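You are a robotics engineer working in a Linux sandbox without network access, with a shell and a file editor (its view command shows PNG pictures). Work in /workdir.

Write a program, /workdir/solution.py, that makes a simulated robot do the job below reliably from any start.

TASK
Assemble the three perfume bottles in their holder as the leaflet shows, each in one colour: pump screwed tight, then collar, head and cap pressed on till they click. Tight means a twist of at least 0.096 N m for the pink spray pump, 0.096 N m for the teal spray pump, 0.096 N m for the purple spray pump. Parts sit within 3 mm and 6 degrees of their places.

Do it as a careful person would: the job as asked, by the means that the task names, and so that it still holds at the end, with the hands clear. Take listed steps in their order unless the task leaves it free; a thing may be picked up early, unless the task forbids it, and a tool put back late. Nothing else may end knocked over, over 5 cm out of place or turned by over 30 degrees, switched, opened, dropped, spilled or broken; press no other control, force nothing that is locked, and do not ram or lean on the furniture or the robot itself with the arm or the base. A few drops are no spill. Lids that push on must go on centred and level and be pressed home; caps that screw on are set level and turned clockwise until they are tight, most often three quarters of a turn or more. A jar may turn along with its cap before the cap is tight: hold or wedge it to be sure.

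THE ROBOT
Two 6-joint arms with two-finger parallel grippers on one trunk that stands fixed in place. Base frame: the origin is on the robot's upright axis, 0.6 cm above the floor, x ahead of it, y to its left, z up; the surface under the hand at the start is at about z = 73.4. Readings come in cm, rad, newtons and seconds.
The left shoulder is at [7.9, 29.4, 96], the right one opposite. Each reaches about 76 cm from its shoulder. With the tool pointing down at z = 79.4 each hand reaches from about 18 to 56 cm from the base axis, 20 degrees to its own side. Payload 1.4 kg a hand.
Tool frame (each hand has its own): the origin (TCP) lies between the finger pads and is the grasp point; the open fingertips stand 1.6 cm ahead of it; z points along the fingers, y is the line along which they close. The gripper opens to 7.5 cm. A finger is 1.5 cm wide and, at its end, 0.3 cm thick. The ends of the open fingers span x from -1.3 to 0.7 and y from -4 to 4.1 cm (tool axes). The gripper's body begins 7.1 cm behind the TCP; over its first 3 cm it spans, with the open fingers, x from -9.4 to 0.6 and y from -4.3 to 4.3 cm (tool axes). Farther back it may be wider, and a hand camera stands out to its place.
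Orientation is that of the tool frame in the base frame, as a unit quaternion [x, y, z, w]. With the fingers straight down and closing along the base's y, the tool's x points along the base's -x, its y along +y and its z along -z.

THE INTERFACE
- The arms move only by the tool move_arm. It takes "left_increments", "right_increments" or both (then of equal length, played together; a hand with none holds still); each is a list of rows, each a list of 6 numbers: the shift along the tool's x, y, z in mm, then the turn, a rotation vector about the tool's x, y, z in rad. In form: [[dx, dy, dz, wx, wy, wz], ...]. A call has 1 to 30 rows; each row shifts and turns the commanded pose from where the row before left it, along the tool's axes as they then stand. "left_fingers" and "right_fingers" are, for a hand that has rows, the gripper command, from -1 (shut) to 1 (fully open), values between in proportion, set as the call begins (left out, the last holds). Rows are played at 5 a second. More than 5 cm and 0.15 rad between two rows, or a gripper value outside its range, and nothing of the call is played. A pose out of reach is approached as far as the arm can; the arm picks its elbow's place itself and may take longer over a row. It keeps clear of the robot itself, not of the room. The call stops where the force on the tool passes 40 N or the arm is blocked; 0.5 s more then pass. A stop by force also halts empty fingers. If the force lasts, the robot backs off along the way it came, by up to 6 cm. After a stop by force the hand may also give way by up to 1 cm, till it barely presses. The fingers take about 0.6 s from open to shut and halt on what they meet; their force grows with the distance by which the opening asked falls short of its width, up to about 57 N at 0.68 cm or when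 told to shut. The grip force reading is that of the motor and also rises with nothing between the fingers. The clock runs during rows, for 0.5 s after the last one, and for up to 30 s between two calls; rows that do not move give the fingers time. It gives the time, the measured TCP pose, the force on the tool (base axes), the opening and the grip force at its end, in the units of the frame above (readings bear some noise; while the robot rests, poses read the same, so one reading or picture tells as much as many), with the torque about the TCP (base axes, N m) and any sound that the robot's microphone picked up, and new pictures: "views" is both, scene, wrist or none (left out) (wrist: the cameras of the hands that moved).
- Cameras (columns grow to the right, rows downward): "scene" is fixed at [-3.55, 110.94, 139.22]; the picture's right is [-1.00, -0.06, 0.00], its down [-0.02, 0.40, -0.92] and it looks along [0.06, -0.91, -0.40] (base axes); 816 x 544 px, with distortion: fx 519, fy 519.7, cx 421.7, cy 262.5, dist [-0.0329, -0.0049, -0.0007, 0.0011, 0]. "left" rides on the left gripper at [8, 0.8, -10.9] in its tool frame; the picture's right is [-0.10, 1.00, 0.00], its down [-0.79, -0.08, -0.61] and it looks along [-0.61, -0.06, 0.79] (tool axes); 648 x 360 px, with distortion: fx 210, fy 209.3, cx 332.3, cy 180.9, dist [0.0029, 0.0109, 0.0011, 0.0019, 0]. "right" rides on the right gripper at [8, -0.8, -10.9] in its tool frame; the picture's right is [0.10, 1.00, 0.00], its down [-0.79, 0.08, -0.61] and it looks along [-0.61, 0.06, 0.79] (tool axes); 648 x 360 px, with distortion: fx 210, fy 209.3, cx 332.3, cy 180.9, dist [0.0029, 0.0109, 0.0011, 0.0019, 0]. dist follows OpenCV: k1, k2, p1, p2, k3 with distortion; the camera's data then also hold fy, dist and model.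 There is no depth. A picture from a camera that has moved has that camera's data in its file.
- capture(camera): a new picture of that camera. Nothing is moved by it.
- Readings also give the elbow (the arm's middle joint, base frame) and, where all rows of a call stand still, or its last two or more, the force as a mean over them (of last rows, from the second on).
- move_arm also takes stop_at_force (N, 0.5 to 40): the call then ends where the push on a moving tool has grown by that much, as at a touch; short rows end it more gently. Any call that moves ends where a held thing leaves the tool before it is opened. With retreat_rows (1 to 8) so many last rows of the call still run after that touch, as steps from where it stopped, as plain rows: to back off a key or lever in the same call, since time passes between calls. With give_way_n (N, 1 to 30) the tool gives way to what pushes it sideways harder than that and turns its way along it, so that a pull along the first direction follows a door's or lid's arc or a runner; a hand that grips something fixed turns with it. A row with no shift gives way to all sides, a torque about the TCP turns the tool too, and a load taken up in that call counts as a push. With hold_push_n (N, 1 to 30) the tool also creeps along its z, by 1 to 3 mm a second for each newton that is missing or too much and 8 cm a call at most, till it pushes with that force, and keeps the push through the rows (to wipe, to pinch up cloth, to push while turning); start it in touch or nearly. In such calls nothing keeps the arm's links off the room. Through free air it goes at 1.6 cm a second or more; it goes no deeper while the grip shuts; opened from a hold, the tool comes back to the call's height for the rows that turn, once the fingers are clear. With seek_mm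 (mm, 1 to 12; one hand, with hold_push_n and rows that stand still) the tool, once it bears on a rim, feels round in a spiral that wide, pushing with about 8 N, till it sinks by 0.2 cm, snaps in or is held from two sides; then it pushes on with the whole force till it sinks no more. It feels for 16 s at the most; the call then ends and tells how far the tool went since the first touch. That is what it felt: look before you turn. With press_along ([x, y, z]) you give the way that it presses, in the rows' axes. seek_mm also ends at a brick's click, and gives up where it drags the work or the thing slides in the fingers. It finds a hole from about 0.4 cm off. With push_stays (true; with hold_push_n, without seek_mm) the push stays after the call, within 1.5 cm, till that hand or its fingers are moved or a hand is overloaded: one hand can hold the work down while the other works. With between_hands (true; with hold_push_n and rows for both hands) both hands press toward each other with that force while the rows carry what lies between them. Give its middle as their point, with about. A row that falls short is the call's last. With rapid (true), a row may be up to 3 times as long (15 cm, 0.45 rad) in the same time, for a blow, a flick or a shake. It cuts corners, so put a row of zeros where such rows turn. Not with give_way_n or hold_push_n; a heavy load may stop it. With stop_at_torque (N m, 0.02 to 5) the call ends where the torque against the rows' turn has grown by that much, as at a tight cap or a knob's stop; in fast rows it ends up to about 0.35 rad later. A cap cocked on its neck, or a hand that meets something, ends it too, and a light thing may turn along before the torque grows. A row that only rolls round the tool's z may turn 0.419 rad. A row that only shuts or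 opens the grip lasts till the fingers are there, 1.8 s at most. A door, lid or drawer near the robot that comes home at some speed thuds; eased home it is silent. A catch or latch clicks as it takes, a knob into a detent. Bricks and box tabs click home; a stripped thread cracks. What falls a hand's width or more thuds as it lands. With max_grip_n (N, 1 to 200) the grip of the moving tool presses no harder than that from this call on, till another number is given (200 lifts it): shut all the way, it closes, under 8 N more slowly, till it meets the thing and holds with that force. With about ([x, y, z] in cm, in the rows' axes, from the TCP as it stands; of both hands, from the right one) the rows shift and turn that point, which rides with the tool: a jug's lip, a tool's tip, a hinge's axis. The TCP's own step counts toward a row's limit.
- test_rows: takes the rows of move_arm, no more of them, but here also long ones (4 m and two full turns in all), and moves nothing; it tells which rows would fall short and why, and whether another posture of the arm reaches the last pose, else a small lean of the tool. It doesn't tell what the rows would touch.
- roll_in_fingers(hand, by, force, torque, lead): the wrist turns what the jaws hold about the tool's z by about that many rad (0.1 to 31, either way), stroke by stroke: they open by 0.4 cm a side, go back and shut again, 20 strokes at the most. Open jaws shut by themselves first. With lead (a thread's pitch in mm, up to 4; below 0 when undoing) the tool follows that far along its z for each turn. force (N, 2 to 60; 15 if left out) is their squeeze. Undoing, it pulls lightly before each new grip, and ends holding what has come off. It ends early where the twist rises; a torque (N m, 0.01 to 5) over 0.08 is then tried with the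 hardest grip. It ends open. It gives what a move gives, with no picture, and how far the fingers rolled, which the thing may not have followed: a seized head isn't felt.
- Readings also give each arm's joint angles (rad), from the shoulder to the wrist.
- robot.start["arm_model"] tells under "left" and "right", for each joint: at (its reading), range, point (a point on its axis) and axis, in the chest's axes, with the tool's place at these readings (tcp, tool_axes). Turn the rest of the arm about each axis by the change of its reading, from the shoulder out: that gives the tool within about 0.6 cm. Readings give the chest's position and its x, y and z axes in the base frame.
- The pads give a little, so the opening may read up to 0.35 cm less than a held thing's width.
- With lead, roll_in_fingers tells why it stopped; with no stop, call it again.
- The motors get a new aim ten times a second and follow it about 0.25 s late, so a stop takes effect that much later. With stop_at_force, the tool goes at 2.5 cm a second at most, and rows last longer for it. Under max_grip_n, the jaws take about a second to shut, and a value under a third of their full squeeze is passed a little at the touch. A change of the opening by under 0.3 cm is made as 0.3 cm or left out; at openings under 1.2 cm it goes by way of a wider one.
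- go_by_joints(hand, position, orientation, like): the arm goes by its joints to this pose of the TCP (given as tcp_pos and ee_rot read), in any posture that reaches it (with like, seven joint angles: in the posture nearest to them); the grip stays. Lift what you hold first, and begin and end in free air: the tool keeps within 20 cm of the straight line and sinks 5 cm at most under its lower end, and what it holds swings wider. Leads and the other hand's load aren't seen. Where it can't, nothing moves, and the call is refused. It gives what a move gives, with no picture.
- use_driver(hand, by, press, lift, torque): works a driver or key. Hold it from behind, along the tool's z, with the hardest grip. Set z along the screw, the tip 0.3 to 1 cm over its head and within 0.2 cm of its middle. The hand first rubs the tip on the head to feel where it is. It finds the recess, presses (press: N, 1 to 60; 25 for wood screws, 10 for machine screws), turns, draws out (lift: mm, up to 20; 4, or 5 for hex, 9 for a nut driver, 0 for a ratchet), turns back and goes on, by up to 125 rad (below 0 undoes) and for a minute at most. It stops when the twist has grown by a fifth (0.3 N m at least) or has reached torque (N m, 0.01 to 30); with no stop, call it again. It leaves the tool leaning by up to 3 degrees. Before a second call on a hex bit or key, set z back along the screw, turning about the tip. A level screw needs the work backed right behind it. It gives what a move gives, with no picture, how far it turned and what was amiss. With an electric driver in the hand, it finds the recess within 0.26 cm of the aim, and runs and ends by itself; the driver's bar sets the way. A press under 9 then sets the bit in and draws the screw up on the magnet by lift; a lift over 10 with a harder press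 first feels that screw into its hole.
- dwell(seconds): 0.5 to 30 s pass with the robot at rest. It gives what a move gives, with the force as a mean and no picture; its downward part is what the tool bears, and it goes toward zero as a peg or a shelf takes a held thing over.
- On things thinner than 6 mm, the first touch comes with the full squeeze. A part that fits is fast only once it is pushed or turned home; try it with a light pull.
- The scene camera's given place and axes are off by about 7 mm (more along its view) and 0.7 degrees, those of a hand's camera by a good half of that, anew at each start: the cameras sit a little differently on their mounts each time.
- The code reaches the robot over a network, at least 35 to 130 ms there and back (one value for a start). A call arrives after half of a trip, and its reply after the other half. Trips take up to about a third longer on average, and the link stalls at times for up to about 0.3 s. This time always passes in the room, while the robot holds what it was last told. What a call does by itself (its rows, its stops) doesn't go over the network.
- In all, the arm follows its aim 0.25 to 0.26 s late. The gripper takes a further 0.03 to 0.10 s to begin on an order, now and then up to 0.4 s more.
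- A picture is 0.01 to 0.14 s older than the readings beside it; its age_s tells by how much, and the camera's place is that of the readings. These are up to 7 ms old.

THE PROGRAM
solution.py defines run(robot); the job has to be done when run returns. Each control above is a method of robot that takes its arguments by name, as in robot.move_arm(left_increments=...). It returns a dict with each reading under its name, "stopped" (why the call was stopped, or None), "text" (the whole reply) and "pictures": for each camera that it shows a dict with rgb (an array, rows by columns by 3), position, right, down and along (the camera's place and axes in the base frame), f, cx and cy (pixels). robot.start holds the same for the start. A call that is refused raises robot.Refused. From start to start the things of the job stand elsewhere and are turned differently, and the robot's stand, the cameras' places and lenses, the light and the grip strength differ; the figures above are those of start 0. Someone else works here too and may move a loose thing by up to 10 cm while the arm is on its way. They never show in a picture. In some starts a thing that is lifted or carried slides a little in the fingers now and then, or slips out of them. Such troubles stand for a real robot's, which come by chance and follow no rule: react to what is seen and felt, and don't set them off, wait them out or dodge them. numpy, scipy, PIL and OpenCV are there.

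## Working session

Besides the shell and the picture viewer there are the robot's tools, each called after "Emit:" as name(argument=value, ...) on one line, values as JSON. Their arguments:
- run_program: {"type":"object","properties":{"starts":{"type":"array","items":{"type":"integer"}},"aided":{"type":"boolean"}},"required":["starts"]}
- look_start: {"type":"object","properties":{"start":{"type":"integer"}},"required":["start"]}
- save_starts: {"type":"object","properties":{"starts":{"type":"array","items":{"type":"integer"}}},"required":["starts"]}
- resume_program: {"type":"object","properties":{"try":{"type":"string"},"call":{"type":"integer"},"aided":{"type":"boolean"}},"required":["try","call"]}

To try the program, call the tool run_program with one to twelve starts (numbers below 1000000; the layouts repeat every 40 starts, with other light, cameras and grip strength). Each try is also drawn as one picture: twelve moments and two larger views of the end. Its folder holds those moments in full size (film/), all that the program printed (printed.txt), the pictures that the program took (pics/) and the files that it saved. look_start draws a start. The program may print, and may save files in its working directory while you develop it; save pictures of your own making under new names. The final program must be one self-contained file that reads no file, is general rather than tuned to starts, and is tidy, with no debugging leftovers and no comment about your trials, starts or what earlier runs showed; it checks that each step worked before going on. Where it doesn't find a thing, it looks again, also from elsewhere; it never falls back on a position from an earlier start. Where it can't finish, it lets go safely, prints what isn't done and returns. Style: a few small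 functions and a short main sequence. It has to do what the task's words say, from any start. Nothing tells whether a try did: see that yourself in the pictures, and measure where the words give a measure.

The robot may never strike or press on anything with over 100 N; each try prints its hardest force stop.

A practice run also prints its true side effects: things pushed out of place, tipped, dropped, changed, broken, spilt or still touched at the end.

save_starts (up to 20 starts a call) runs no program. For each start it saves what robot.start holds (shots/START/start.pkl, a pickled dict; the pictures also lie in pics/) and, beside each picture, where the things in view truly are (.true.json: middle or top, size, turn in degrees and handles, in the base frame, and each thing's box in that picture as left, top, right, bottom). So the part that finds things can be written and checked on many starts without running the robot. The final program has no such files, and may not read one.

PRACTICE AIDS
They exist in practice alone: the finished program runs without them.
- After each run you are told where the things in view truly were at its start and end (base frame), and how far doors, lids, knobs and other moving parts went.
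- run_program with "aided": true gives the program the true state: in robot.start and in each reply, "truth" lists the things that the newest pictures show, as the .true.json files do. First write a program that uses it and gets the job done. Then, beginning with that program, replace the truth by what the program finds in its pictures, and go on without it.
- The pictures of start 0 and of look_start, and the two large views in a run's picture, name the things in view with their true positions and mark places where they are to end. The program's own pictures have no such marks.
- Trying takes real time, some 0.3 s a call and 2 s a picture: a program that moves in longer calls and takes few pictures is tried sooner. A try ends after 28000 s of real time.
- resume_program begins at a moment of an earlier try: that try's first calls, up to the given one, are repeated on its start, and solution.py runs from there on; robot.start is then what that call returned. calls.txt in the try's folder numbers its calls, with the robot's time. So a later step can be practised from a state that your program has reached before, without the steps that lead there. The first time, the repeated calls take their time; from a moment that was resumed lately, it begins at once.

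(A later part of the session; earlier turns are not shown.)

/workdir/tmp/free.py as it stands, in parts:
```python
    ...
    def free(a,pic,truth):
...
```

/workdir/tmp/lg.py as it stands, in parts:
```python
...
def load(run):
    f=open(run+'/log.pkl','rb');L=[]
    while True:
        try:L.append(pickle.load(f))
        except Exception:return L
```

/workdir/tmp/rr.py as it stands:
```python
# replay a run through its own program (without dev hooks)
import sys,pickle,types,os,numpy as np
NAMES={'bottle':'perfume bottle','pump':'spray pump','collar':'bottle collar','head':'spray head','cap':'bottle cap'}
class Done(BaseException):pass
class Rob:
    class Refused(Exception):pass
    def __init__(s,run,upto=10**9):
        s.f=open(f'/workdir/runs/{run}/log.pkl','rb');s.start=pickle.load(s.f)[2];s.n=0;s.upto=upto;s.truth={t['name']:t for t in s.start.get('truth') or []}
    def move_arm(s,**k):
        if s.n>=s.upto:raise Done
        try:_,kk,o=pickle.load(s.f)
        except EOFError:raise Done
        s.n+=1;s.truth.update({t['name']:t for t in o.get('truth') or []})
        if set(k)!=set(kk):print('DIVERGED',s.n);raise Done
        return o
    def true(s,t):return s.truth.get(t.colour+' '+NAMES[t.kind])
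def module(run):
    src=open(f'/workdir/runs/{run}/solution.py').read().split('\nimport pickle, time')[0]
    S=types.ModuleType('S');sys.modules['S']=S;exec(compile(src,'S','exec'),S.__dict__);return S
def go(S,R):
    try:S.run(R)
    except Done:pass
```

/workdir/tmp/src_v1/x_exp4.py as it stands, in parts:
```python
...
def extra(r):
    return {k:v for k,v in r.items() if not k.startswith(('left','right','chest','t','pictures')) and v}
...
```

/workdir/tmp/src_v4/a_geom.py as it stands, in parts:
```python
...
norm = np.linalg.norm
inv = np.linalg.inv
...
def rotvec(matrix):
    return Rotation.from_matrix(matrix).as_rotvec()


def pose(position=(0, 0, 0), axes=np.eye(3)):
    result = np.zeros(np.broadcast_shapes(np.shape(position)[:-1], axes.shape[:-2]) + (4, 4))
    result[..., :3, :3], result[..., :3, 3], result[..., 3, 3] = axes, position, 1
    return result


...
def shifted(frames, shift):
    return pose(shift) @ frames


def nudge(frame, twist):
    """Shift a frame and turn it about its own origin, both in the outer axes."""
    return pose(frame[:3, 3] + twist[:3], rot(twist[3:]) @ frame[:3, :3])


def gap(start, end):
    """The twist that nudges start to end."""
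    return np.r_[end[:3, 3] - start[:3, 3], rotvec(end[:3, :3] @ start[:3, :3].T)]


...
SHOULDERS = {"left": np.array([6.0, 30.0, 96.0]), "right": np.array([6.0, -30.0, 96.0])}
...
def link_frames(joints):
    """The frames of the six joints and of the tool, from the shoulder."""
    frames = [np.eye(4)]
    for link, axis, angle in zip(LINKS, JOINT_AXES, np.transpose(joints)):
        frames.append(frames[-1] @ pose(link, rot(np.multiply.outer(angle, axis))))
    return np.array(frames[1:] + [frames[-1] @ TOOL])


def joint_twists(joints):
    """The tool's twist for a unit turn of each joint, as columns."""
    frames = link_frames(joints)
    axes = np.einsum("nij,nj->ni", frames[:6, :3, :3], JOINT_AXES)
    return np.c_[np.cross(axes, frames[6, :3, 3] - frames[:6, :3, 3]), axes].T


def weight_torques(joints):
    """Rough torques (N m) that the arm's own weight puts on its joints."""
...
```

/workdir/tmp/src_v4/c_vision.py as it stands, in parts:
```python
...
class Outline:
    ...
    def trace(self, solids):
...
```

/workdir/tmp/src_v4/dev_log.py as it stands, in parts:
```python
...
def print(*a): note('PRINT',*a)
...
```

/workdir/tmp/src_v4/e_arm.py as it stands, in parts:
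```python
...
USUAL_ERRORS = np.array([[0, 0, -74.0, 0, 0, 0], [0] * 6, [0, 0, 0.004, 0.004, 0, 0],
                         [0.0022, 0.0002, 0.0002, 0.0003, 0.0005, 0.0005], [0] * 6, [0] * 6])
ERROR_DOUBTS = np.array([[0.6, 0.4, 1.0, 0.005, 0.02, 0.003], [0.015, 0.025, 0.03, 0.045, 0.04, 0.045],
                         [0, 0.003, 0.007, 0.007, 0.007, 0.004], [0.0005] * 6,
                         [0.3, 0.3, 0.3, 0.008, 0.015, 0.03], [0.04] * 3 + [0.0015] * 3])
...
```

```bash
cd /workdir/tmp && export OMP_NUM_THREADS=1 && cat > fitm.py <<'E'
from rr import *
import glob
from scipy.optimize import least_squares
S=module('029_start23');np.set_printoptions(precision=3,suppress=True,linewidth=190)
def data(run,side):
    D=[d for d in pickle.load(open(run+'/free.pkl','rb')) if d['side']==side and sum(s>.55 for s in d['shares'])>=3 and np.sqrt(np.trace(d['cov'][:3,:3]))<.25 and np.abs(d['F']).max()<6]
    return D
def fit(D,extra=None,prior=None,mult=1):
    Q=np.array([d['q'] for d in D]);TQ=np.array([S.weight_torques(q) for q in Q]);LA=np.array([d['lash'] for d in D]);H=np.array([d['hand'] for d in D])
    W=np.array([np.linalg.inv(np.linalg.cholesky(d['cov']+np.diag(S.ERROR_DOUBTS[5]**2))) for d in D])
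    p0=np.r_[S.USUAL_ERRORS[:5].ravel(),0*np.array(prior if prior is not None else [])];sd=np.r_[S.ERROR_DOUBTS[:5].ravel()*mult,prior if prior is not None else []]
    p0[2]=-D[0]['z0']
    def tw(x):
        p=p0+x*sd;e=p[:30].reshape(5,6);J=Q+e[1]+e[2]*TQ+e[3]*LA
        if extra:J=J+extra(p[30:],Q,TQ)
        M=S.nudge(S.pose(S.SHOULDERS[D[0]['side']]),e[0])@S.link_frames(J)[6]@S.nudge(S.pose(),e[4])
        return np.c_[H[:,:3,3]-M[:,:3,3],S.rotvec(H[:,:3,:3]@M[:,:3,:3].transpose(0,2,1))]
    r=least_squares(lambda x:np.r_[np.einsum('nij,nj->ni',W,tw(x)).ravel(),x],0*p0,loss='soft_l1',f_scale=3)
    return p0+r.x*sd,tw(r.x),2*r.cost,Q,TQ
if __name__=='__main__':
  for run in sorted(glob.glob('/workdir/runs/029_*')):
    for side in ('left','right'):
        D=data(run,side);p,t,c,Q,TQ=fit(D)
        print(run[-2:],side[0],len(D),round(c/len(D)/6,2),t.std(0)[:3],np.abs(t[:,:3]).max().round(2),'base',p[:6]+[0,0,D[0]['z0'],0,0,0],'off',p[6:12],'sag',p[13:16])
E
python3 fitm.py
```

```text
21 l 60 0.82 [0.061 0.056 0.061] 0.19 base [ 0.567 -0.057 -0.174 -0.004 -0.01  -0.   ] off [-0.011 -0.002  0.     0.022  0.04  -0.032] sag [0.001 0.    0.012]
21 r 19 1.21 [0.09  0.092 0.116] 0.33 base [ 0.404  0.361  0.17  -0.003 -0.026 -0.   ] off [-0.001  0.018 -0.001  0.006 -0.002 -0.053] sag [0.001 0.002 0.01 ]
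22 l 66 1.2 [0.063 0.065 0.097] 0.43 base [ 0.557  0.314 -0.079  0.001 -0.017  0.001] off [ 0.016  0.005  0.005  0.021 -0.049 -0.022] sag [ 0.001 -0.001  0.015]
22 r 58 1.94 [0.118 0.073 0.114] 0.53 base [-1.685  0.142  0.082  0.004 -0.009  0.   ] off [ 0.006 -0.021  0.006 -0.077 -0.015 -0.015] sag [0.002 0.001 0.011]
23 l 35 2.79 [0.159 0.081 0.132] 0.5 base [ 2.359  0.204 -0.477 -0.004 -0.012 -0.   ] off [-0.012  0.007 -0.023  0.118  0.026 -0.018] sag [0.001 0.002 0.013]
23 r 36 1.27 [0.064 0.135 0.046] 0.66 base [-0.178 -0.509 -0.1   -0.004 -0.019 -0.   ] off [-0.001  0.002  0.009 -0.013  0.012  0.064] sag [ 0.001 -0.001  0.008]
24 l 126 1.06 [0.062 0.073 0.059] 0.47 base [-0.735 -0.518  0.028 -0.001 -0.016  0.   ] off [ 0.005  0.004  0.    -0.033 -0.001  0.079] sag [0.001 0.001 0.008]
24 r 38 3.62 [0.215 0.209 0.111] 1.17 base [ 2.27  -0.005 -1.304  0.001 -0.023 -0.   ] off [-0.002 -0.015 -0.015  0.103  0.009 -0.042] sag [0.002 0.004 0.017]
25 l 110 1.03 [0.068 0.048 0.051] 0.34 base [ 0.93   0.448 -0.132  0.002 -0.02   0.   ] off [ 0.011  0.005  0.011  0.025 -0.065  0.026] sag [0.001 0.    0.013]
25 r 16 0.79 [0.057 0.067 0.065] 0.15 base [ 1.488 -0.266 -1.001 -0.002 -0.015 -0.001] off [-0.018  0.002 -0.007  0.089  0.048  0.011] sag [ 0.001 -0.002  0.018]
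26 l 63 1.02 [0.065 0.053 0.077] 0.5 base [-0.09   0.226 -0.053  0.001 -0.016  0.   ] off [ 0.009  0.005 -0.    -0.003 -0.036  0.009] sag [0.001 0.    0.008]
26 r 61 0.84 [0.06  0.046 0.055] 0.2 base [ 0.826  0.597 -0.363  0.005 -0.022  0.   ] off [ 0.002 -0.005  0.012  0.03  -0.03  -0.03 ] sag [ 0.002 -0.     0.014]
27 l 76 1.6 [0.069 0.089 0.063] 0.37 base [-0.455 -0.171 -0.073 -0.001 -0.015 -0.   ] off [-0.005 -0.001  0.004 -0.025  0.02  -0.001] sag [0.001 0.001 0.008]
27 r 95 4.48 [0.305 0.098 0.135] 1.49 base [ 1.817  0.114 -0.897  0.006 -0.019  0.   ] off [ 0.008 -0.01   0.015  0.083 -0.022 -0.031] sag [ 0.002 -0.004  0.013]
28 l 52 0.85 [0.075 0.046 0.041] 0.31 base [ 0.521  0.292 -0.184  0.002 -0.018  0.   ] off [ 0.006 -0.     0.009  0.017 -0.018 -0.051] sag [ 0.001 -0.     0.01 ]
28 r 90 0.91 [0.061 0.068 0.049] 0.32 base [ 0.067 -0.07  -0.042 -0.003 -0.012 -0.   ] off [-0.006  0.003 -0.002  0.007  0.019 -0.007] sag [ 0.001 -0.     0.008]
```

```bash
cd /workdir/tmp && export OMP_NUM_THREADS=1 && python3 - <<'E'
from fitm import *
np.set_printoptions(precision=2,suppress=True,linewidth=190,formatter={'float':'{:5.2f}'.format})
run='/workdir/runs/029_start27';D=data(run,'right')
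for m in (3,10):
    p,t,c,Q,TQ=fit(D,mult=m);print(c/len(D)/6,(p[:30].reshape(5,6)*[[1,1,1,100,100,100],[100]*6,[100]*6,[100]*6,[1,1,1,100,100,100]]))
p,t,c,Q,TQ=fit(D)
for d,tt in list(zip(D,t))[:64]:
    rd=S.shifted(S.link_frames(d['q'])[6],S.SHOULDERS['right']-d['z0']*S.Z)
    print(f"{d['n']:4d}",d['q'],S.gap(rd,d['hand'])*[1,1,1,10,10,10],tt*[1,1,1,10,10,10])
E
```

```text
4.437121029435351 [[ 1.82  0.11 -74.72  0.61 -1.86  0.03]
 [ 0.81 -1.12  1.69  8.38 -2.18 -3.06]
 [ 0.00  0.24 -0.41  1.35 -0.23 -0.00]
 [ 0.20  0.13  0.07  0.07  0.13  0.15]
 [ 0.08 -0.01 -0.20 -0.01 -0.07 -1.32]]
4.430914863639456 [[ 1.82  0.11 -74.72  0.61 -1.86  0.03]
 [ 0.81 -1.13  1.71  8.39 -2.18 -3.05]
 [ 0.00  0.24 -0.41  1.35 -0.24 -0.00]
 [ 0.20  0.13  0.07  0.07  0.13  0.15]
 [ 0.08 -0.01 -0.20 -0.01 -0.08 -1.32]]
  42 [ 0.08 -0.24  0.64  1.16  0.00  1.58] [-0.18  0.14 -0.29 -0.34  0.72  0.52] [ 0.03  0.32 -0.05 -0.12  0.14 -0.00]
  42 [-0.26  0.20  0.22  1.31 -0.05 -0.25] [ 0.10  0.55  0.38  0.11  0.62  0.58] [-0.00  0.24 -0.00 -0.05 -0.03  0.00]
  42 [ 0.34  0.23  0.22  1.36  0.01  0.04] [ 0.36 -0.69  0.29 -0.30  0.50  0.56] [ 0.03  0.13 -0.23 -0.00 -0.04  0.00]
  42 [ 0.81  0.49 -0.11  1.30  0.07  0.50] [ 0.82 -1.35  0.11 -0.68  0.32  0.54] [ 0.13  0.15 -0.04 -0.01  0.04  0.00]
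  42 [ 0.78  0.51 -0.21  1.25  0.00 -0.42] [ 0.72 -1.17  0.06 -0.72  0.37  0.56] [ 0.12  0.18 -0.05 -0.00  0.06  0.03]
  42 [ 0.51  0.57 -0.27  1.25 -0.00  0.50] [ 0.18 -0.83 -0.01 -0.58  0.55  0.58] [ 0.13  0.14 -0.04 -0.02  0.04  0.02]
  42 [ 0.20  0.35  0.06  1.14 -0.00  0.99] [-0.31 -0.19 -0.18 -0.36  0.63  0.57] [-0.10  0.14 -0.12 -0.04 -0.01  0.02]
  42 [ 0.12  0.35  0.05  1.15 -0.01 -1.08] [ 0.36  0.02 -0.04 -0.28  0.77  0.56] [ 0.27  0.24 -0.06 -0.04  0.09  0.02]
  42 [-0.03  0.44 -0.07  1.18 -0.00 -0.24] [-0.09  0.17  0.11 -0.15  0.68  0.54] [ 0.01  0.18 -0.01 -0.01 -0.02 -0.01]
  44 [ 0.51  0.64 -0.12  0.31  0.09 -0.04] [ 0.31 -0.99 -1.30 -0.87  0.46  0.25] [ 0.16  0.04  0.09 -0.04  0.00 -0.02]
  46 [ 0.53  0.71 -0.04  0.17  0.03 -0.01] [ 0.31 -1.11 -1.27 -0.86  0.46  0.30] [ 0.09 -0.03  0.09 -0.02 -0.00  0.02]
 101 [ 0.52  0.75 -0.33  0.55  0.07 -0.04] [ 0.23 -1.05 -1.13 -0.80  0.44  0.33] [ 0.12  0.08  0.02  0.01 -0.02  0.01]
 103 [ 0.50  1.13 -0.87  0.98  0.07  0.08] [-0.98 -1.03 -0.99 -0.73  0.58  0.49] [-0.91 -0.09 -0.23 -0.03  0.06  0.02]
 107 [ 0.35  0.76 -0.35  1.13  0.02 -0.23] [ 0.07 -0.66 -0.01 -0.45  0.65  0.52] [ 0.01 -0.03 -0.01  0.00  0.02 -0.02]
 109 [ 0.35  0.79 -0.26  0.98  0.01 -0.23] [ 0.04 -0.63  0.01 -0.48  0.65  0.54] [-0.03  0.00  0.00 -0.00  0.03  0.01]
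 114 [ 0.36  0.86 -0.20  0.86 -0.01 -0.22] [ 0.08 -0.81  0.13 -0.50  0.62  0.50] [-0.07 -0.01  0.12 -0.00 -0.01  0.01]
 121 [ 0.36  0.76 -0.33  1.10 -0.01 -0.22] [ 0.18 -0.76  0.01 -0.48  0.62  0.49] [ 0.07  0.04  0.03  0.01 -0.01 -0.01]
 123 [ 1.02  0.62 -0.07  0.75 -0.02  0.27] [ 1.02 -1.92 -0.53 -0.94  0.21  0.49] [ 0.06 -0.03  0.13 -0.00  0.14  0.04]
 125 [ 1.02  0.73  0.05  0.48 -0.03  0.27] [ 1.07 -2.05 -0.69 -0.97  0.08  0.45] [ 0.05 -0.10  0.02 -0.02  0.02  0.01]
 150 [ 1.02  0.63 -0.05  0.72 -0.03  0.27] [ 0.93 -1.90 -0.52 -0.92  0.21  0.49] [ 0.11 -0.07  0.16  0.02  0.13  0.02]
 152 [ 0.53  0.93 -0.69  1.12 -0.24  1.14] [-0.62 -0.91 -0.76 -0.70  0.67  0.51] [-0.45 -0.07 -0.12  0.04  0.06  0.01]
 154 [ 0.52  0.85 -0.53  0.87  0.05 -0.03] [-0.03 -0.92 -0.77 -0.76  0.49  0.46] [-0.01  0.07 -0.02 -0.01  0.00  0.02]
 156 [ 0.28  0.80 -0.41  0.58  0.08 -0.06] [-0.33 -0.54 -1.02 -0.67  0.61  0.29] [-0.12 -0.10  0.22 -0.05 -0.06 -0.05]
 158 [ 0.28  0.82 -0.30  0.43  0.08 -0.06] [-0.05 -0.42 -1.05 -0.65  0.61  0.37] [ 0.10  0.02  0.14 -0.01 -0.04  0.02]
 163 [ 0.28  0.90 -0.27  0.33  0.08 -0.05] [-0.23 -0.50 -1.20 -0.56  0.65  0.34] [-0.09 -0.01  0.00  0.06 -0.01 -0.01]
 171 [ 0.28  0.82 -0.40  0.58  0.08 -0.06] [-0.20 -0.57 -1.17 -0.61  0.63  0.34] [-0.02 -0.04 -0.00  0.00 -0.03 -0.00]
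 173 [ 0.56  0.96 -0.74  0.93  0.42 -0.75] [-0.12 -1.22 -1.26 -0.70  0.33  0.35] [-0.42 -0.05 -0.20 -0.02 -0.01  0.01]
 175 [ 0.57  1.02 -0.67  0.79  0.42 -0.76] [ 0.00 -1.29 -1.26 -0.71  0.33  0.34] [-0.30 -0.15 -0.12 -0.01 -0.01 -0.01]
 206 [ 0.57  1.06 -0.58  0.67  0.42 -0.75] [ 0.09 -1.25 -1.16 -0.76  0.30  0.37] [-0.20 -0.11  0.04 -0.06 -0.05 -0.00]
 208 [ 0.57  1.02 -0.67  0.78  0.42 -0.76] [-0.01 -1.29 -1.27 -0.73  0.33  0.36] [-0.26 -0.18 -0.02 -0.02 -0.02 -0.01]
 210 [ 0.57  1.01 -0.84  0.96  0.42 -0.76] [-0.29 -1.28 -1.43 -0.72  0.36  0.35] [-0.53 -0.15 -0.19 -0.01  0.01 -0.01]
 212 [ 0.46  0.56  0.19 -0.07  0.00  0.29] [ 0.11 -0.67 -1.65 -0.85  0.50  0.23] [-0.03  0.00  0.08 -0.01 -0.03 -0.00]
 226 [ 0.51  0.87 -0.58  0.89  0.05 -0.05] [-0.10 -1.16 -0.80 -0.72  0.49  0.39] [-0.17 -0.01 -0.07  0.01 -0.01 -0.02]
 228 [ 0.83  0.85 -0.56  1.10  0.06 -0.20] [ 0.67 -1.51 -0.41 -0.91  0.27  0.47] [ 0.01  0.09  0.03 -0.09  0.02  0.02]
 230 [ 0.83  0.86 -0.41  0.94  0.06 -0.20] [ 0.75 -1.61 -0.36 -0.96  0.27  0.48] [ 0.05  0.01  0.02 -0.14  0.02  0.01]
 236 [ 0.83  0.91 -0.33  0.81  0.06 -0.19] [ 0.74 -1.69 -0.31 -0.97  0.27  0.49] [ 0.03 -0.06  0.09 -0.14  0.02  0.01]
 244 [ 0.83  0.86 -0.54  1.08  0.06 -0.20] [ 0.71 -1.56 -0.45 -0.85  0.26  0.48] [ 0.14 -0.02  0.01 -0.02 -0.01 -0.00]
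 246 [ 0.41  0.81 -0.48  1.14  0.10 -0.98] [ 0.10 -0.79 -0.33 -0.46  0.51  0.47] [-0.07 -0.09 -0.09  0.07 -0.04 -0.05]
 248 [ 0.41  0.82 -0.36  0.98  0.10 -0.98] [-0.05 -0.58  0.15 -0.59  0.31  0.49] [-0.24  0.12  0.37 -0.04 -0.24 -0.00]
 283 [ 0.42  0.89 -0.30  0.87  0.09 -0.97] [ 0.20 -0.85 -0.17 -0.51  0.53  0.48] [-0.06  0.03  0.12  0.03 -0.04 -0.01]
 285 [ 0.42  0.85 -0.36  0.98  0.09 -0.97] [ 0.21 -0.77 -0.25 -0.50  0.54  0.50] [ 0.00  0.04  0.07  0.04 -0.03 -0.01]
 287 [ 0.42  0.81 -0.49  1.15  0.09 -0.98] [ 0.21 -0.78 -0.30 -0.50  0.56  0.49] [ 0.03  0.01 -0.04  0.04 -0.00 -0.01]
 289 [ 0.52  0.83 -0.50  0.73 -0.11  0.35] [ 0.07 -1.11 -1.04 -0.78  0.53  0.37] [ 0.10 -0.03 -0.06  0.03 -0.02  0.00]
 291 [ 0.52  0.85 -0.37  0.56 -0.11  0.33] [ 0.05 -1.12 -0.98 -0.78  0.54  0.38] [ 0.01 -0.03  0.01  0.04  0.00  0.03]
 295 [ 0.52  0.91 -0.31  0.45 -0.11  0.33] [ 0.05 -1.14 -0.93 -0.82  0.48  0.36] [-0.01 -0.05  0.09 -0.00 -0.07  0.01]
 324 [ 0.52  0.81 -0.47  0.71 -0.07  0.25] [ 0.08 -1.10 -1.00 -0.76  0.54  0.36] [ 0.11 -0.02  0.03  0.05  0.01 -0.01]
 326 [ 0.52  0.87 -0.39  0.58 -0.10  0.32] [ 0.10 -1.14 -0.96 -0.77  0.54  0.37] [ 0.08 -0.04  0.06  0.04 -0.01  0.00]
 330 [ 0.52  0.92 -0.32  0.46 -0.11  0.32] [ 0.03 -1.14 -0.89 -0.82  0.49  0.35] [ 0.01 -0.08  0.13  0.00 -0.05 -0.01]
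 525 [ 0.66  0.81 -0.47  0.85  0.02  0.10] [ 0.25 -1.28 -0.68 -0.84  0.36  0.41] [-0.01  0.14  0.05 -0.00 -0.01  0.00]
 527 [ 0.40  1.18 -0.98  0.85  0.61 -0.81] [-0.95 -0.69 -1.82 -0.61  0.44  0.31] [-1.05 -0.07 -0.42 -0.03  0.02 -0.00]
 545 [ 0.39  1.32 -1.25  0.97  0.62 -0.82] [-1.40 -0.91 -2.08 -0.61  0.49  0.30] [-1.49 -0.26 -0.52 -0.03  0.05 -0.00]
 547 [ 0.94  0.19  0.72 -0.14 -0.07  0.17] [ 0.96 -1.72 -1.51 -1.00  0.05  0.26] [ 0.05 -0.02  0.03  0.03  0.01  0.02]
 580 [ 0.94  0.21  0.75 -0.20 -0.08  0.17] [ 0.96 -1.68 -1.49 -1.03  0.07  0.26] [ 0.14 -0.05  0.11  0.01  0.03  0.01]
 663 [ 0.45  0.79 -0.61  1.11  0.40 -1.04] [ 0.13 -0.88 -0.82 -0.56  0.42  0.41] [-0.04  0.11 -0.10  0.01  0.01  0.01]
 665 [ 0.45  0.83 -0.50  0.97  0.41 -1.05] [ 0.20 -0.83 -0.76 -0.56  0.43  0.43] [-0.01  0.12 -0.01  0.01  0.02  0.03]
 672 [ 0.45  0.84 -0.37  0.82  0.40 -1.05] [ 0.23 -0.75 -0.75 -0.54  0.41  0.47] [ 0.07  0.02 -0.04  0.01 -0.00  0.01]
 774 [ 0.46  0.81 -0.59  1.09  0.40 -1.04] [ 0.07 -0.80 -0.81 -0.59  0.41  0.44] [-0.03  0.02 -0.03 -0.02 -0.03  0.00]
 855 [ 0.36  0.70 -0.45  1.17  0.22 -1.16] [ 0.19 -0.77 -0.45 -0.48  0.52  0.45] [ 0.06  0.04 -0.09  0.02  0.00 -0.01]
 857 [ 0.37  0.73 -0.33  1.03  0.22 -1.16] [ 0.17 -0.71 -0.34 -0.55  0.49  0.45] [-0.02  0.10  0.01 -0.05 -0.03  0.00]
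 861 [ 0.37  0.75 -0.22  0.88  0.22 -1.16] [ 0.17 -0.73 -0.33 -0.52  0.49  0.47] [-0.05  0.06  0.04 -0.03 -0.02 -0.01]
 947 [ 0.37  0.71 -0.43  1.15  0.23 -1.16] [ 0.18 -0.69 -0.40 -0.53  0.49  0.46] [ 0.07  0.05  0.02 -0.03 -0.04 -0.01]
 949 [ 0.73  1.00 -0.69  0.75  0.33 -0.53] [ 0.23 -1.45 -1.32 -0.83  0.21  0.31] [-0.30  0.02 -0.05 -0.01 -0.02 -0.02]
 951 [ 0.73  1.05 -0.61  0.61  0.33 -0.52] [ 0.40 -1.47 -1.29 -0.82  0.20  0.34] [-0.14  0.01  0.09  0.01 -0.03  0.00]
 955 [ 0.73  1.10 -0.54  0.48  0.32 -0.51] [ 0.52 -1.52 -1.17 -0.82  0.19  0.32] [-0.05 -0.04  0.17  0.00 -0.05 -0.02]
```

```bash
cd /workdir/tmp && export OMP_NUM_THREADS=1 && python3 - <<'E'
from fitm import *
np.set_printoptions(precision=2,suppress=True,linewidth=190,formatter={'float':'{:5.2f}'.format})
for run in sorted(glob.glob('/workdir/runs/029_*')):
  for side in ('left','right'):
    D=data(run,side);p=fit([d for d in D if d['q'][2]>-.45],mult=3)[0];e=p[:30].reshape(5,6)
    s=e[0,:3]+[0,0,D[0]['z0']]
    F=sorted([d for d in D if d['q'][2]<-.45],key=lambda d:d['q'][2])
    if not F:continue
    print(run[-2:],side,s)
    lastq=-9
    for d in F:
        if d['q'][2]-lastq<.06:continue
        lastq=d['q'][2]
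        J=d['q']+e[1]+e[2]*S.weight_torques(d['q'])+e[3]*d['lash']
        M=S.nudge(S.pose(S.SHOULDERS[side]),e[0])@S.link_frames(J)[6]@S.nudge(S.pose(),e[4]);t=S.gap(M,d['hand'])
        Jm=S.joint_twists(d['q']);dq=np.linalg.solve(Jm,np.r_[s,0,0,0])
        print('   ',d['q'],t*[1,1,1,10,10,10],'frac %.2f'%(t[:3]@s/(s@s)),'dq %.3f %.3f'%(np.abs(dq).max(),np.linalg.norm(dq)),'sv %.3f'%np.linalg.svd(Jm*np.array([.01,.01,.01,1,1,1])[:,None])[1][-1])
E
```

```text
21 left [ 0.57 -0.06 -0.18]
    [-0.59  1.09 -1.04  1.24  0.16 -0.66] [-0.07  0.03  0.02 -0.01 -0.05  0.00] frac -0.13 dq 0.110 0.135 sv 0.030
    [-0.59  1.10 -0.81  1.03  0.16 -0.66] [-0.03  0.03 -0.06 -0.00  0.01 -0.00] frac -0.03 dq 0.069 0.084 sv 0.052
    [-0.59  1.08 -0.70  0.93  0.16 -0.66] [-0.07 -0.05  0.01  0.00  0.06  0.01] frac -0.11 dq 0.058 0.072 sv 0.063
    [-0.54  0.98 -0.62  0.91 -0.35  0.86] [ 0.08  0.08 -0.03 -0.03  0.04 -0.00] frac 0.12 dq 0.053 0.066 sv 0.071
    [-0.62  0.97 -0.55  0.83  0.24 -0.67] [-0.04 -0.13  0.02 -0.00  0.05 -0.01] frac -0.04 dq 0.045 0.056 sv 0.077
    [-0.43  0.92 -0.45  0.93  0.06 -0.52] [-0.03  0.07 -0.02 -0.00  0.02 -0.01] frac -0.05 dq 0.045 0.055 sv 0.086
21 right [ 0.49  0.43  0.11]
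    [ 0.48  1.09 -0.78  0.80  0.02 -0.34] [ 0.05 -0.32 -0.08 -0.01  0.01 -0.02] frac -0.28 dq 0.091 0.111 sv 0.055
    [ 0.46  1.19 -0.70  0.60  0.02 -0.35] [ 0.07  0.04 -0.28  0.07  0.05  0.03] frac 0.05 dq 0.079 0.097 sv 0.063
22 left [ 0.58  0.31 -0.07]
    [ 0.06  1.04 -0.86  1.14 -0.12  0.69] [-0.09  0.10  0.01 -0.00  0.05  0.03] frac -0.05 dq 0.093 0.115 sv 0.047
    [-0.95  0.91 -0.67  1.13  0.14 -0.51] [-0.08 -0.05 -0.03 -0.00 -0.03 -0.03] frac -0.13 dq 0.013 0.020 sv 0.066
    [-0.70  0.75 -0.59  1.18  0.04  0.06] [ 0.08 -0.01 -0.05 -0.03  0.03 -0.02] frac 0.11 dq 0.020 0.031 sv 0.073
    [-0.72  0.77 -0.51  1.20  0.33 -1.17] [-0.05 -0.00 -0.01  0.03 -0.04  0.02] frac -0.06 dq 0.015 0.027 sv 0.080
22 right [-1.78  0.11  0.09]
    [ 0.49  1.11 -0.91  1.15  0.00  0.08] [ 0.42  0.14 -0.34 -0.02  0.05  0.08] frac -0.24 dq 0.271 0.333 sv 0.042
    [ 0.12  1.06 -0.72  1.25  0.31  1.76] [ 0.38  0.08 -0.35  0.06  0.08  0.05] frac -0.22 dq 0.222 0.273 sv 0.061
    [ 0.49  1.16 -0.66  0.83  0.00  0.08] [ 0.04  0.10 -0.05  0.00  0.02  0.05] frac -0.02 dq 0.177 0.218 sv 0.067
    [ 0.68  0.83 -0.59  1.13  0.03 -0.00] [ 0.07 -0.06 -0.03  0.03  0.01  0.02] frac -0.04 dq 0.128 0.162 sv 0.073
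23 left [ 2.44  0.13 -0.22]
    [-0.64  0.94 -0.75  0.78  0.17 -0.35] [-0.66  0.23  0.02 -0.03  0.06  0.08] frac -0.26 dq 0.226 0.279 sv 0.058
    [-1.22  1.06 -0.69  1.22  0.45  1.11] [-0.02  0.00  0.00  0.08 -0.04  0.00] frac -0.01 dq 0.060 0.099 sv 0.064
    [-0.64  0.96 -0.59  0.60  0.17 -0.35] [-0.43  0.05 -0.02 -0.03  0.06  0.04] frac -0.17 dq 0.185 0.229 sv 0.074
    [-0.66  0.97 -0.48  1.05 -0.56 -1.38] [-0.19  0.09  0.32  0.07  0.06  0.01] frac -0.09 dq 0.181 0.236 sv 0.083
23 right [-0.17 -0.58 -0.00]
    [ 0.60  1.08 -0.93  1.24  0.24 -0.99] [ 0.10 -0.04  0.04  0.01  0.02  0.04] frac 0.02 dq 0.084 0.103 sv 0.041
    [ 0.50  1.03 -0.77  0.70  0.58 -0.74] [ 0.08  0.03  0.04  0.01 -0.04  0.04] frac -0.08 dq 0.054 0.066 sv 0.056
    [ 0.61  1.06 -0.70  1.02  0.24 -0.99] [ 0.20 -0.05  0.08 -0.06  0.07  0.07] frac -0.02 dq 0.056 0.069 sv 0.063
    [ 0.61  1.11 -0.64  0.92  0.24 -0.98] [ 0.24 -0.08  0.04 -0.04  0.09  0.09] frac 0.01 dq 0.052 0.064 sv 0.069
    [ 0.51  1.11 -0.56  0.38  0.61 -0.73] [ 0.20 -0.13  0.07  0.01 -0.04  0.03] frac 0.11 dq 0.041 0.051 sv 0.076
24 left [-0.73 -0.51  0.04]
    [-0.40  1.10 -0.86  1.18 -0.09  1.34] [-0.01  0.07  0.03  0.02 -0.02  0.03] frac -0.03 dq 0.077 0.097 sv 0.048
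    [-0.76  0.98 -0.78  1.08  0.23 -0.74] [ 0.00 -0.09 -0.06  0.01 -0.01  0.01] frac 0.05 dq 0.019 0.033 sv 0.055
    [-0.20  1.07 -0.65  1.16 -0.00  1.44] [-0.06  0.04  0.03 -0.07 -0.03  0.05] frac 0.03 dq 0.070 0.088 sv 0.068
    [-0.21  1.11 -0.57  1.04  0.00  1.44] [-0.09  0.08  0.02 -0.04 -0.01  0.04] frac 0.03 dq 0.063 0.080 sv 0.076
    [-0.42  0.76 -0.50  1.14 -0.03 -0.02] [-0.03  0.10  0.05  0.02 -0.02  0.00] frac -0.04 dq 0.039 0.054 sv 0.083
24 right [ 2.32  0.33 -1.07]
    [ 0.65  0.89 -0.72  1.12  0.38 -1.02] [-0.89  0.03 -0.24 -0.04  0.07  0.03] frac -0.27 dq 0.201 0.256 sv 0.061
    [ 0.79  0.89 -0.61  0.89  0.04 -0.06] [-0.63  0.05 -0.12 -0.00  0.03  0.01] frac -0.20 dq 0.158 0.202 sv 0.071
    [ 0.70  0.86 -0.51  0.80  0.00  0.06] [-0.49  0.02  0.01 -0.02 -0.02 -0.01] frac -0.17 dq 0.152 0.195 sv 0.081
25 left [ 0.93  0.45 -0.12]
    [-0.56  0.93 -0.59  1.08  0.05  0.02] [-0.06  0.08 -0.02 -0.05 -0.02 -0.00] frac -0.01 dq 0.052 0.068 sv 0.074
    [-0.57  0.97 -0.50  0.95  0.05  0.02] [-0.02  0.03  0.02  0.05 -0.00  0.01] frac -0.00 dq 0.048 0.064 sv 0.082
25 right [ 1.51 -0.21 -0.71]
    [ 0.84  0.84 -0.67  1.11 -0.03 -0.05] [-0.07 -0.05  0.08 -0.03  0.04 -0.01] frac -0.05 dq 0.058 0.085 sv 0.066
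    [ 0.85  0.85 -0.52  0.95 -0.03 -0.05] [-0.10 -0.16  0.06 -0.02  0.02 -0.01] frac -0.06 dq 0.054 0.080 sv 0.080
    [ 1.18  0.92 -0.46  1.15 -0.86 -1.41] [-0.14 -0.20 -0.07  0.03 -0.10 -0.01] frac -0.04 dq 0.053 0.079 sv 0.081
26 left [-0.08  0.22 -0.03]
    [-0.78  0.83 -0.52  1.10  0.14 -0.60] [-0.14 -0.07 -0.02 -0.01 -0.03 -0.01] frac -0.05 dq 0.021 0.026 sv 0.080
26 right [ 0.84  0.59 -0.35]
    [ 0.59  0.89 -0.57  1.03  0.00  0.29] [-0.06 -0.03  0.05  0.05  0.01 -0.04] frac -0.07 dq 0.092 0.113 sv 0.075
    [ 1.12  0.93 -0.50  1.17 -0.74 -1.43] [-0.03  0.03 -0.03 -0.02 -0.04 -0.02] frac 0.00 dq 0.070 0.086 sv 0.079
27 left [-0.54 -0.18 -0.08]
    [-0.71  1.30 -1.00  0.91  0.54 -0.95] [ 0.01 -0.16 -0.02  0.01  0.02 -0.01] frac 0.07 dq 0.062 0.075 sv 0.033
    [-0.64  1.16 -0.91  1.04  0.41 -1.20] [ 0.09 -0.03  0.05 -0.02  0.01  0.04] frac -0.15 dq 0.057 0.070 sv 0.042
    [-0.60  0.95 -0.85  1.19  0.40 -0.90] [-0.02 -0.19 -0.04  0.03  0.01 -0.04] frac 0.14 dq 0.052 0.064 sv 0.048
    [-0.61  0.93 -0.76  1.12  0.40 -0.90] [ 0.02  0.02  0.04  0.01  0.03 -0.03] frac -0.06 dq 0.044 0.054 sv 0.057
    [-0.53  0.86 -0.68  0.99 -0.02 -0.00] [ 0.01  0.14 -0.04 -0.03 -0.04 -0.01] frac -0.08 dq 0.046 0.058 sv 0.065
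    [-0.09  1.04 -0.61  0.63 -0.54  0.69] [ 0.03 -0.18  0.00 -0.01  0.01 -0.02] frac 0.04 dq 0.060 0.075 sv 0.071
    [-0.60  0.95 -0.55  0.86  0.40 -0.90] [-0.10 -0.14  0.10  0.04  0.10 -0.08] frac 0.21 dq 0.033 0.041 sv 0.077
    [-0.21  0.93 -0.48  0.72 -0.36  0.66] [ 0.01  0.02 -0.01 -0.00 -0.02 -0.00] frac -0.03 dq 0.048 0.060 sv 0.083
27 right [ 1.88  0.24 -0.39]
    [ 0.39  1.32 -1.25  0.97  0.62 -0.82] [-1.77 -0.33 -0.69 -0.03  0.10  0.01] frac -0.84 dq 1.717 2.105 sv 0.008
    [ 0.40  1.18 -0.98  0.85  0.61 -0.81] [-1.29 -0.13 -0.60 -0.03  0.08  0.01] frac -0.59 dq 0.387 0.477 sv 0.035
    [ 0.50  1.13 -0.87  0.98  0.07  0.08] [-1.11 -0.15 -0.36 -0.05  0.09  0.02] frac -0.53 dq 0.279 0.342 sv 0.046
    [ 0.56  0.96 -0.74  0.93  0.42 -0.75] [-0.63 -0.14 -0.30 -0.03  0.03  0.02] frac -0.29 dq 0.205 0.256 sv 0.059
    [ 0.57  1.02 -0.67  0.79  0.42 -0.76] [-0.43 -0.18 -0.19 -0.01  0.01  0.00] frac -0.21 dq 0.194 0.242 sv 0.066
    [ 0.62  0.78 -0.60  0.79  0.07 -0.02] [-0.24 -0.04  0.03 -0.01 -0.04 -0.02] frac -0.13 dq 0.148 0.185 sv 0.072
    [ 0.73  1.10 -0.54  0.48  0.32 -0.51] [-0.14 -0.05  0.05 -0.02 -0.02 -0.02] frac -0.08 dq 0.157 0.197 sv 0.078
    [ 0.41  0.81 -0.48  1.14  0.10 -0.98] [-0.15 -0.16 -0.12  0.07 -0.04 -0.04] frac -0.07 dq 0.149 0.185 sv 0.084
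28 left [ 0.54  0.28 -0.12]
    [-0.54  0.86 -0.70  1.19  0.36 -0.95] [-0.07  0.02 -0.04  0.00 -0.02 -0.02] frac -0.07 dq 0.027 0.036 sv 0.063
    [-0.50  0.83 -0.63  1.04  0.00  0.11] [-0.03  0.02  0.04  0.01 -0.01 -0.01] frac -0.04 dq 0.030 0.040 sv 0.070
    [-0.49  0.84 -0.55  0.94  0.00  0.10] [-0.04  0.04 -0.03  0.02 -0.06 -0.00] frac -0.03 dq 0.028 0.038 sv 0.077
    [-0.49  0.88 -0.47  0.86  0.00  0.10] [-0.02  0.04 -0.04 -0.01  0.00  0.01] frac 0.01 dq 0.028 0.037 sv 0.084
28 right [-0.00 -0.05 -0.08]
    [ 0.39  1.26 -1.09  0.64  0.02 -0.03] [-0.12 -0.00  0.14  0.01 -0.05 -0.07] frac -1.21 dq 0.012 0.014 sv 0.024
    [ 0.38  1.33 -1.02  0.51  0.03 -0.03] [ 0.19  0.12 -0.12  0.02  0.10  0.01] frac 0.39 dq 0.007 0.009 sv 0.032
    [ 0.39  1.35 -0.95  0.41  0.03 -0.03] [ 0.12  0.04 -0.05  0.05 -0.01  0.01] frac 0.24 dq 0.005 0.006 sv 0.039
    [ 0.86  1.18 -0.89  1.24 -0.86 -1.60] [ 0.09 -0.01  0.02  0.00  0.02  0.02] frac -0.13 dq 0.010 0.013 sv 0.043
    [ 0.27  1.18 -0.82  0.68 -0.02  0.00] [ 0.03  0.14 -0.03  0.01 -0.04 -0.02] frac -0.49 dq 0.004 0.006 sv 0.051
    [ 0.32  0.90 -0.75  1.13  0.44 -0.99] [ 0.06 -0.00 -0.02  0.01  0.01  0.01] frac 0.22 dq 0.006 0.007 sv 0.058
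    [ 0.56  1.00 -0.69  0.87 -0.02  0.04] [-0.02  0.08 -0.02  0.02 -0.01 -0.00] frac -0.21 dq 0.006 0.008 sv 0.064
    [ 0.41  1.08 -0.61  0.80 -0.07  0.19] [ 0.03  0.04  0.01  0.01  0.01  0.00] frac -0.26 dq 0.004 0.005 sv 0.072
    [ 0.56  0.80 -0.54  0.78 -0.02  0.04] [-0.05 -0.04  0.04  0.00 -0.06 -0.06] frac -0.16 dq 0.006 0.007 sv 0.079
```

```bash
cd /workdir/tmp && export OMP_NUM_THREADS=1 && cat > fitn.py <<'E'
from fitm import *
import multiprocessing
def jac(Q):
    F=S.link_frames(Q);ax=np.einsum('knij,kj->kni',F[:6,:,:3,:3],S.JOINT_AXES)
    return np.concatenate([np.cross(ax,F[6,:,:3,3]-F[:6,:,:3,3])/100,ax],-1).transpose(1,2,0)
def fit2(D,c=.15,ordn=np.inf,lam=1e-4,at=1,mode='scale',mult=None):
    Q=np.array([d['q'] for d in D]);TQ=np.array([S.weight_torques(q) for q in Q]);LA=np.array([d['lash'] for d in D]);H=np.array([d['hand'] for d in D])
    W=np.array([np.linalg.inv(np.linalg.cholesky(d['cov']+np.diag(S.ERROR_DOUBTS[5]**2))) for d in D])
    p0=np.r_[S.USUAL_ERRORS[:5].ravel(),0,0,0];sd=np.r_[S.ERROR_DOUBTS[:5].ravel(),2,1,1];sd[:3]=.1;sd[9]=.08
    p0[2]=-D[0]['z0']
    def tw(x):
        p=p0+x*sd;e=p[:30].reshape(5,6);J0=Q+e[1]+e[2]*TQ+e[3]*LA;dq=0*Q
        for _ in range(4 if at else 1):
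            Jm=jac(J0+at*dq if at else Q)
            dq=np.einsum('nji,nj->ni',Jm,np.linalg.solve(Jm@Jm.transpose(0,2,1)+lam**2*np.eye(6),np.tile(np.r_[p[30:33]/100,0,0,0],(len(Q),1))[...,None])[...,0])
            dq=dq*np.minimum(1,c/(np.linalg.norm(dq,ordn,axis=1,keepdims=True)+1e-9)) if mode=='scale' else np.clip(dq,-c,c)
        M=S.nudge(S.pose(S.SHOULDERS[D[0]['side']]),e[0])@S.link_frames(J0+dq)[6]@S.nudge(S.pose(),e[4])
        return np.c_[H[:,:3,3]-M[:,:3,3],S.rotvec(H[:,:3,:3]@M[:,:3,:3].transpose(0,2,1))]
    r=least_squares(lambda x:np.r_[np.einsum('nij,nj->ni',W,tw(x)).ravel(),x],0*p0,loss='soft_l1',f_scale=3,max_nfev=25)
    return p0+r.x*sd,tw(r.x),2*r.cost/len(D)/6,Q,TQ
A=[data('/workdir/runs/029_start'+a,s) for a,s in (('22','right'),('23','left'),('24','right'),('27','right'),('25','left'),('21','left'))]
def one(k):return k,np.array([fit2(D,**k)[2] for D in A])
if __name__=='__main__':
    K=[dict(c=c,ordn=o,at=at) for at in(0,1) for o,cs in((np.inf,(.12,.15,.18)),(2,(.15,.2))) for c in cs]+[dict(c=9,lam=l,at=1) for l in(.01,.03,.05)]+[dict(c=.15,mode='clip')]
    for r in multiprocessing.Pool(2).imap(one,K):print(*r,flush=True)
E
python3 fitn.py
```

```text
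{'c': 0.12, 'ordn': inf, 'at': 0} [1.746 1.127 1.636 2.744 0.957 0.815]
{'c': 0.15, 'ordn': inf, 'at': 0} [1.765 1.068 1.311 2.468 0.957 0.815]
{'c': 0.18, 'ordn': inf, 'at': 0} [1.884 1.142 1.193 2.293 0.957 0.815]
{'c': 0.15, 'ordn': 2, 'at': 0} [1.745 1.119 1.64  2.724 0.957 0.815]
{'c': 0.2, 'ordn': 2, 'at': 0} [1.786 1.07  1.248 2.379 0.957 0.815]
{'c': 0.12, 'ordn': inf, 'at': 1} [1.718 1.35  1.78  2.895 1.012 0.822]
{'c': 0.15, 'ordn': inf, 'at': 1} [1.73  1.405 1.488 2.791 1.012 0.825]
{'c': 0.18, 'ordn': inf, 'at': 1} [1.79  1.557 1.371 2.873 1.012 0.83 ]
{'c': 0.15, 'ordn': 2, 'at': 1} [1.718 1.348 1.771 2.884 1.012 0.823]
{'c': 0.2, 'ordn': 2, 'at': 1} [1.749 1.449 1.419 2.803 1.012 0.827]
{'c': 9, 'lam': 0.01, 'at': 1} [1.824 3.089 3.792 4.171 1.011 0.822]
{'c': 9, 'lam': 0.03, 'at': 1} [1.854 2.506 3.167 3.011 1.01  0.837]
{'c': 9, 'lam': 0.05, 'at': 1} [1.947 1.664 2.337 2.667 1.047 0.85 ]
{'c': 0.15, 'mode': 'clip'} [1.949 3.372 3.904 8.02  1.012 0.832]
```

```bash
cd /workdir/tmp && export OMP_NUM_THREADS=1 && cat > fito.py <<'E'
from fitn import *
def fit3(D,c=.15,ordn=np.inf,lam=1e-4,base=1,om=0,total=0,at=0):
    Q=np.array([d['q'] for d in D]);TQ=np.array([S.weight_torques(q) for q in Q]);LA=np.array([d['lash'] for d in D]);H=np.array([d['hand'] for d in D])
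    W=np.array([np.linalg.inv(np.linalg.cholesky(d['cov']+np.diag(S.ERROR_DOUBTS[5]**2))) for d in D])
    p0=np.r_[S.USUAL_ERRORS[:5].ravel(),[0]*6];sd=np.r_[S.ERROR_DOUBTS[:5].ravel(),2,1,1,[.03*om]*3];sd[:3]=.1;sd[9]=.08;sd[3:6]*=base
    p0[2]=-D[0]['z0'];Jm=jac(Q);Ji=Jm.transpose(0,2,1)@np.linalg.inv(Jm@Jm.transpose(0,2,1)+lam**2*np.eye(6))
    def tw(x):
        p=p0+x*sd;e=p[:30].reshape(5,6);o=e[1]+e[2]*TQ+e[3]*LA
        dq=Ji@np.r_[p[30:33]/100,p[33:]]+o*total
        dq=dq*np.minimum(1,c/(np.linalg.norm(dq,ordn,axis=1,keepdims=True)+1e-9))
        M=S.nudge(S.pose(S.SHOULDERS[D[0]['side']]),e[0])@S.link_frames(Q+o*(1-total)+dq)[6]@S.nudge(S.pose(),e[4])
        return np.c_[H[:,:3,3]-M[:,:3,3],S.rotvec(H[:,:3,:3]@M[:,:3,:3].transpose(0,2,1))]
    r=least_squares(lambda x:np.r_[np.einsum('nij,nj->ni',W,tw(x)).ravel(),x],0*p0,loss='cauchy',f_scale=3,max_nfev=40)
    return p0+r.x*sd,tw(r.x),2*r.cost/len(D)/6,Q,TQ
def one(k):return k,np.array([fit3(D,**k)[2] for D in A])
if __name__=='__main__':
    K=[dict(c=.13),dict(),dict(c=.17),dict(c=.2,ordn=2),dict(total=1),dict(total=1,c=.2,ordn=2),dict(lam=.01),dict(lam=.02),dict(lam=.03),dict(om=1),dict(om=1,base=0),dict(base=0)]
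    for r in multiprocessing.Pool(2).imap(one,K):print(*r,flush=True)
    np.set_printoptions(precision=1,formatter={'float':'{:5.1f}'.format})
    for run in sorted(glob.glob('/workdir/runs/029_*')):
      for side in ('left','right'):
        D=data(run,side);p,t,c,Q,TQ=fit3(D,om=1)
        print(run[-2:],side[0],round(c,2),'base',p[3:6]*100,'off',p[6:12]*100,'sag',p[13:18]*1000,'tool',p[24:30]*[10,10,10,100,100,100],'s',p[30:]*[1,1,1,100,100,100])
E
python3 fito.py
```

```text
{'c': 0.13} [1.358 1.009 1.354 1.809 0.872 0.762]
{} [1.366 0.986 1.19  1.697 0.872 0.762]
{'c': 0.17} [1.394 1.017 1.107 1.598 0.872 0.762]
{'c': 0.2, 'ordn': 2} [1.377 0.989 1.137 1.63  0.872 0.762]
{'total': 1} [1.544 2.192 2.722 2.915 0.872 0.762]
{'total': 1, 'c': 0.2, 'ordn': 2} [1.544 2.153 3.193 2.903 0.872 0.762]
{'lam': 0.01} [1.36  0.974 1.194 1.692 0.87  0.763]
{'lam': 0.02} [1.357 0.952 1.212 1.688 0.868 0.769]
{'lam': 0.03} [1.374 0.957 1.274 1.715 0.872 0.778]
{'om': 1} [1.35  0.962 1.075 1.619 0.868 0.735]
{'om': 1, 'base': 0} [1.532 1.18  1.44  1.794 1.432 0.825]
{'base': 0} [1.786 1.477 2.388 2.393 1.928 0.923]
21 l 0.74 base [ -0.4  -1.3  -0.0] off [ -1.1  -0.1   0.1   2.2   4.1  -3.3] sag [  1.0   0.1  12.6  10.8   0.0] tool [  0.4  -0.5  -0.6   0.1  -0.2  -1.2] s [  0.5  -0.1  -0.2  -0.2   0.3  -0.1]
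21 r 1.07 base [ -0.3  -2.7  -0.0] off [ -0.3   1.7   0.2   0.6  -0.1  -5.2] sag [  0.7   1.8  10.4  14.9  -0.0] tool [  0.2  -1.3  -0.5   0.1  -0.2  -1.5] s [  0.3   0.4   0.2   0.1   0.1   0.4]
22 l 1.06 base [  0.3  -1.7   0.1] off [  1.5   0.3   0.7   2.3  -4.7  -2.2] sag [  0.9  -1.2  15.6  23.7  -0.0] tool [  0.4   0.2   1.0   0.7  -0.0  -1.1] s [  0.6   0.3  -0.0  -0.3   0.1   0.1]
22 r 1.35 base [  0.6  -1.4   0.0] off [  0.5  -1.1  -0.1  -7.6  -1.4  -1.3] sag [  1.6   1.1  10.9  20.3   0.0] tool [  0.3  -0.5   0.1   0.4  -0.2  -0.4] s [ -1.7  -0.0   0.9  -0.1   0.0   0.3]
23 l 0.96 base [ -0.4  -1.3  -0.0] off [ -1.0   0.8  -1.0  11.4   2.7  -1.7] sag [  1.1   0.5  11.6  20.4   0.0] tool [  0.1  -0.3   0.2  -0.3   0.0  -0.6] s [  2.5  -0.0  -0.4   0.0  -0.3   0.1]
23 r 1.09 base [ -0.2  -1.7  -0.0] off [ -0.3   0.4   0.8  -1.5   1.5   6.6] sag [  0.8  -0.0   7.5  16.6  -0.0] tool [  0.9   0.7  -0.5  -0.1  -1.2   2.2] s [ -0.2  -0.5  -0.0  -0.4  -0.3   0.3]
24 l 0.91 base [ -0.1  -1.6   0.0] off [  0.5   0.5   0.0  -3.3  -0.1   8.1] sag [  0.7   1.0   8.3  16.1   0.0] tool [  0.4   1.5  -1.0   0.8   0.1   2.1] s [ -0.7  -0.5   0.0  -0.1  -0.0  -0.1]
24 r 1.07 base [ -0.5  -1.5  -0.0] off [ -0.7   0.9   0.8   8.2   1.0  -4.7] sag [  0.2   1.7  16.1   4.4  -0.0] tool [ -0.3  -0.9   0.6  -0.5   0.6  -1.5] s [  2.4   0.5   0.2   0.4  -1.0   0.3]
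25 l 0.87 base [  0.3  -2.0   0.0] off [  1.1   0.7   1.1   2.6  -6.4   2.6] sag [  0.8   0.1  13.3  13.1   0.0] tool [  0.2   1.0  -0.5   0.4   0.5   0.7] s [  1.0   0.3  -0.1  -0.1  -0.1   0.1]
25 r 0.58 base [  0.0  -1.6  -0.1] off [ -2.0   1.1  -2.1   8.8   4.8   1.4] sag [  0.6   0.7  14.6   3.7  -0.0] tool [  0.4   0.3  -1.9   0.2  -0.0   0.5] s [  1.4  -0.2  -0.9  -0.4  -0.4   0.5]
26 l 0.93 base [  0.0  -1.3   0.0] off [  0.9   0.4  -0.1  -0.1  -3.7   1.0] sag [  0.8   0.3   7.0  20.6  -0.0] tool [  0.8   0.7  -0.7   0.4  -0.1   0.2] s [ -0.0   0.2  -0.0   0.1  -0.3   0.1]
26 r 0.76 base [  0.5  -2.3   0.0] off [  0.3  -0.4   1.4   3.0  -3.2  -3.1] sag [  1.5  -0.7  14.3  12.0   0.0] tool [  0.6  -0.2  -0.7   0.4  -1.1  -1.3] s [  0.8   0.6  -0.3   0.2   0.1  -0.1]
27 l 1.14 base [ -0.2  -1.7  -0.0] off [ -0.5  -0.1   0.4  -2.7   2.0  -0.1] sag [  1.0   0.8   8.1  19.0  -0.0] tool [  0.7   0.3  -0.4   0.5  -0.7  -0.2] s [ -0.4  -0.2  -0.1   0.0   0.2   0.2]
27 r 1.62 base [  0.3  -1.3   0.0] off [  0.6   0.3   1.9   7.1  -2.1  -3.3] sag [  1.1  -2.1   9.9   5.4  -0.0] tool [  0.6  -0.5  -1.5  -0.0   0.0  -1.2] s [  1.8   0.3   0.5   0.3  -0.7   0.1]
28 l 0.74 base [  0.3  -1.7   0.0] off [  0.4  -0.4   1.0   1.7  -1.6  -4.9] sag [  0.8  -0.1  10.6  21.4   0.0] tool [  1.0  -0.3   0.2   0.4  -1.2  -1.9] s [  0.6   0.3  -0.2  -0.3   0.0   0.6]
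28 r 0.84 base [ -0.3  -1.1  -0.0] off [ -0.5   0.3  -0.3   0.8   2.0  -0.7] sag [  0.7   0.0   8.1  16.0   0.0] tool [  0.5  -0.2  -0.6  -0.2   0.2  -0.2] s [  0.1  -0.1  -0.0   0.0  -0.2  -0.0]
```

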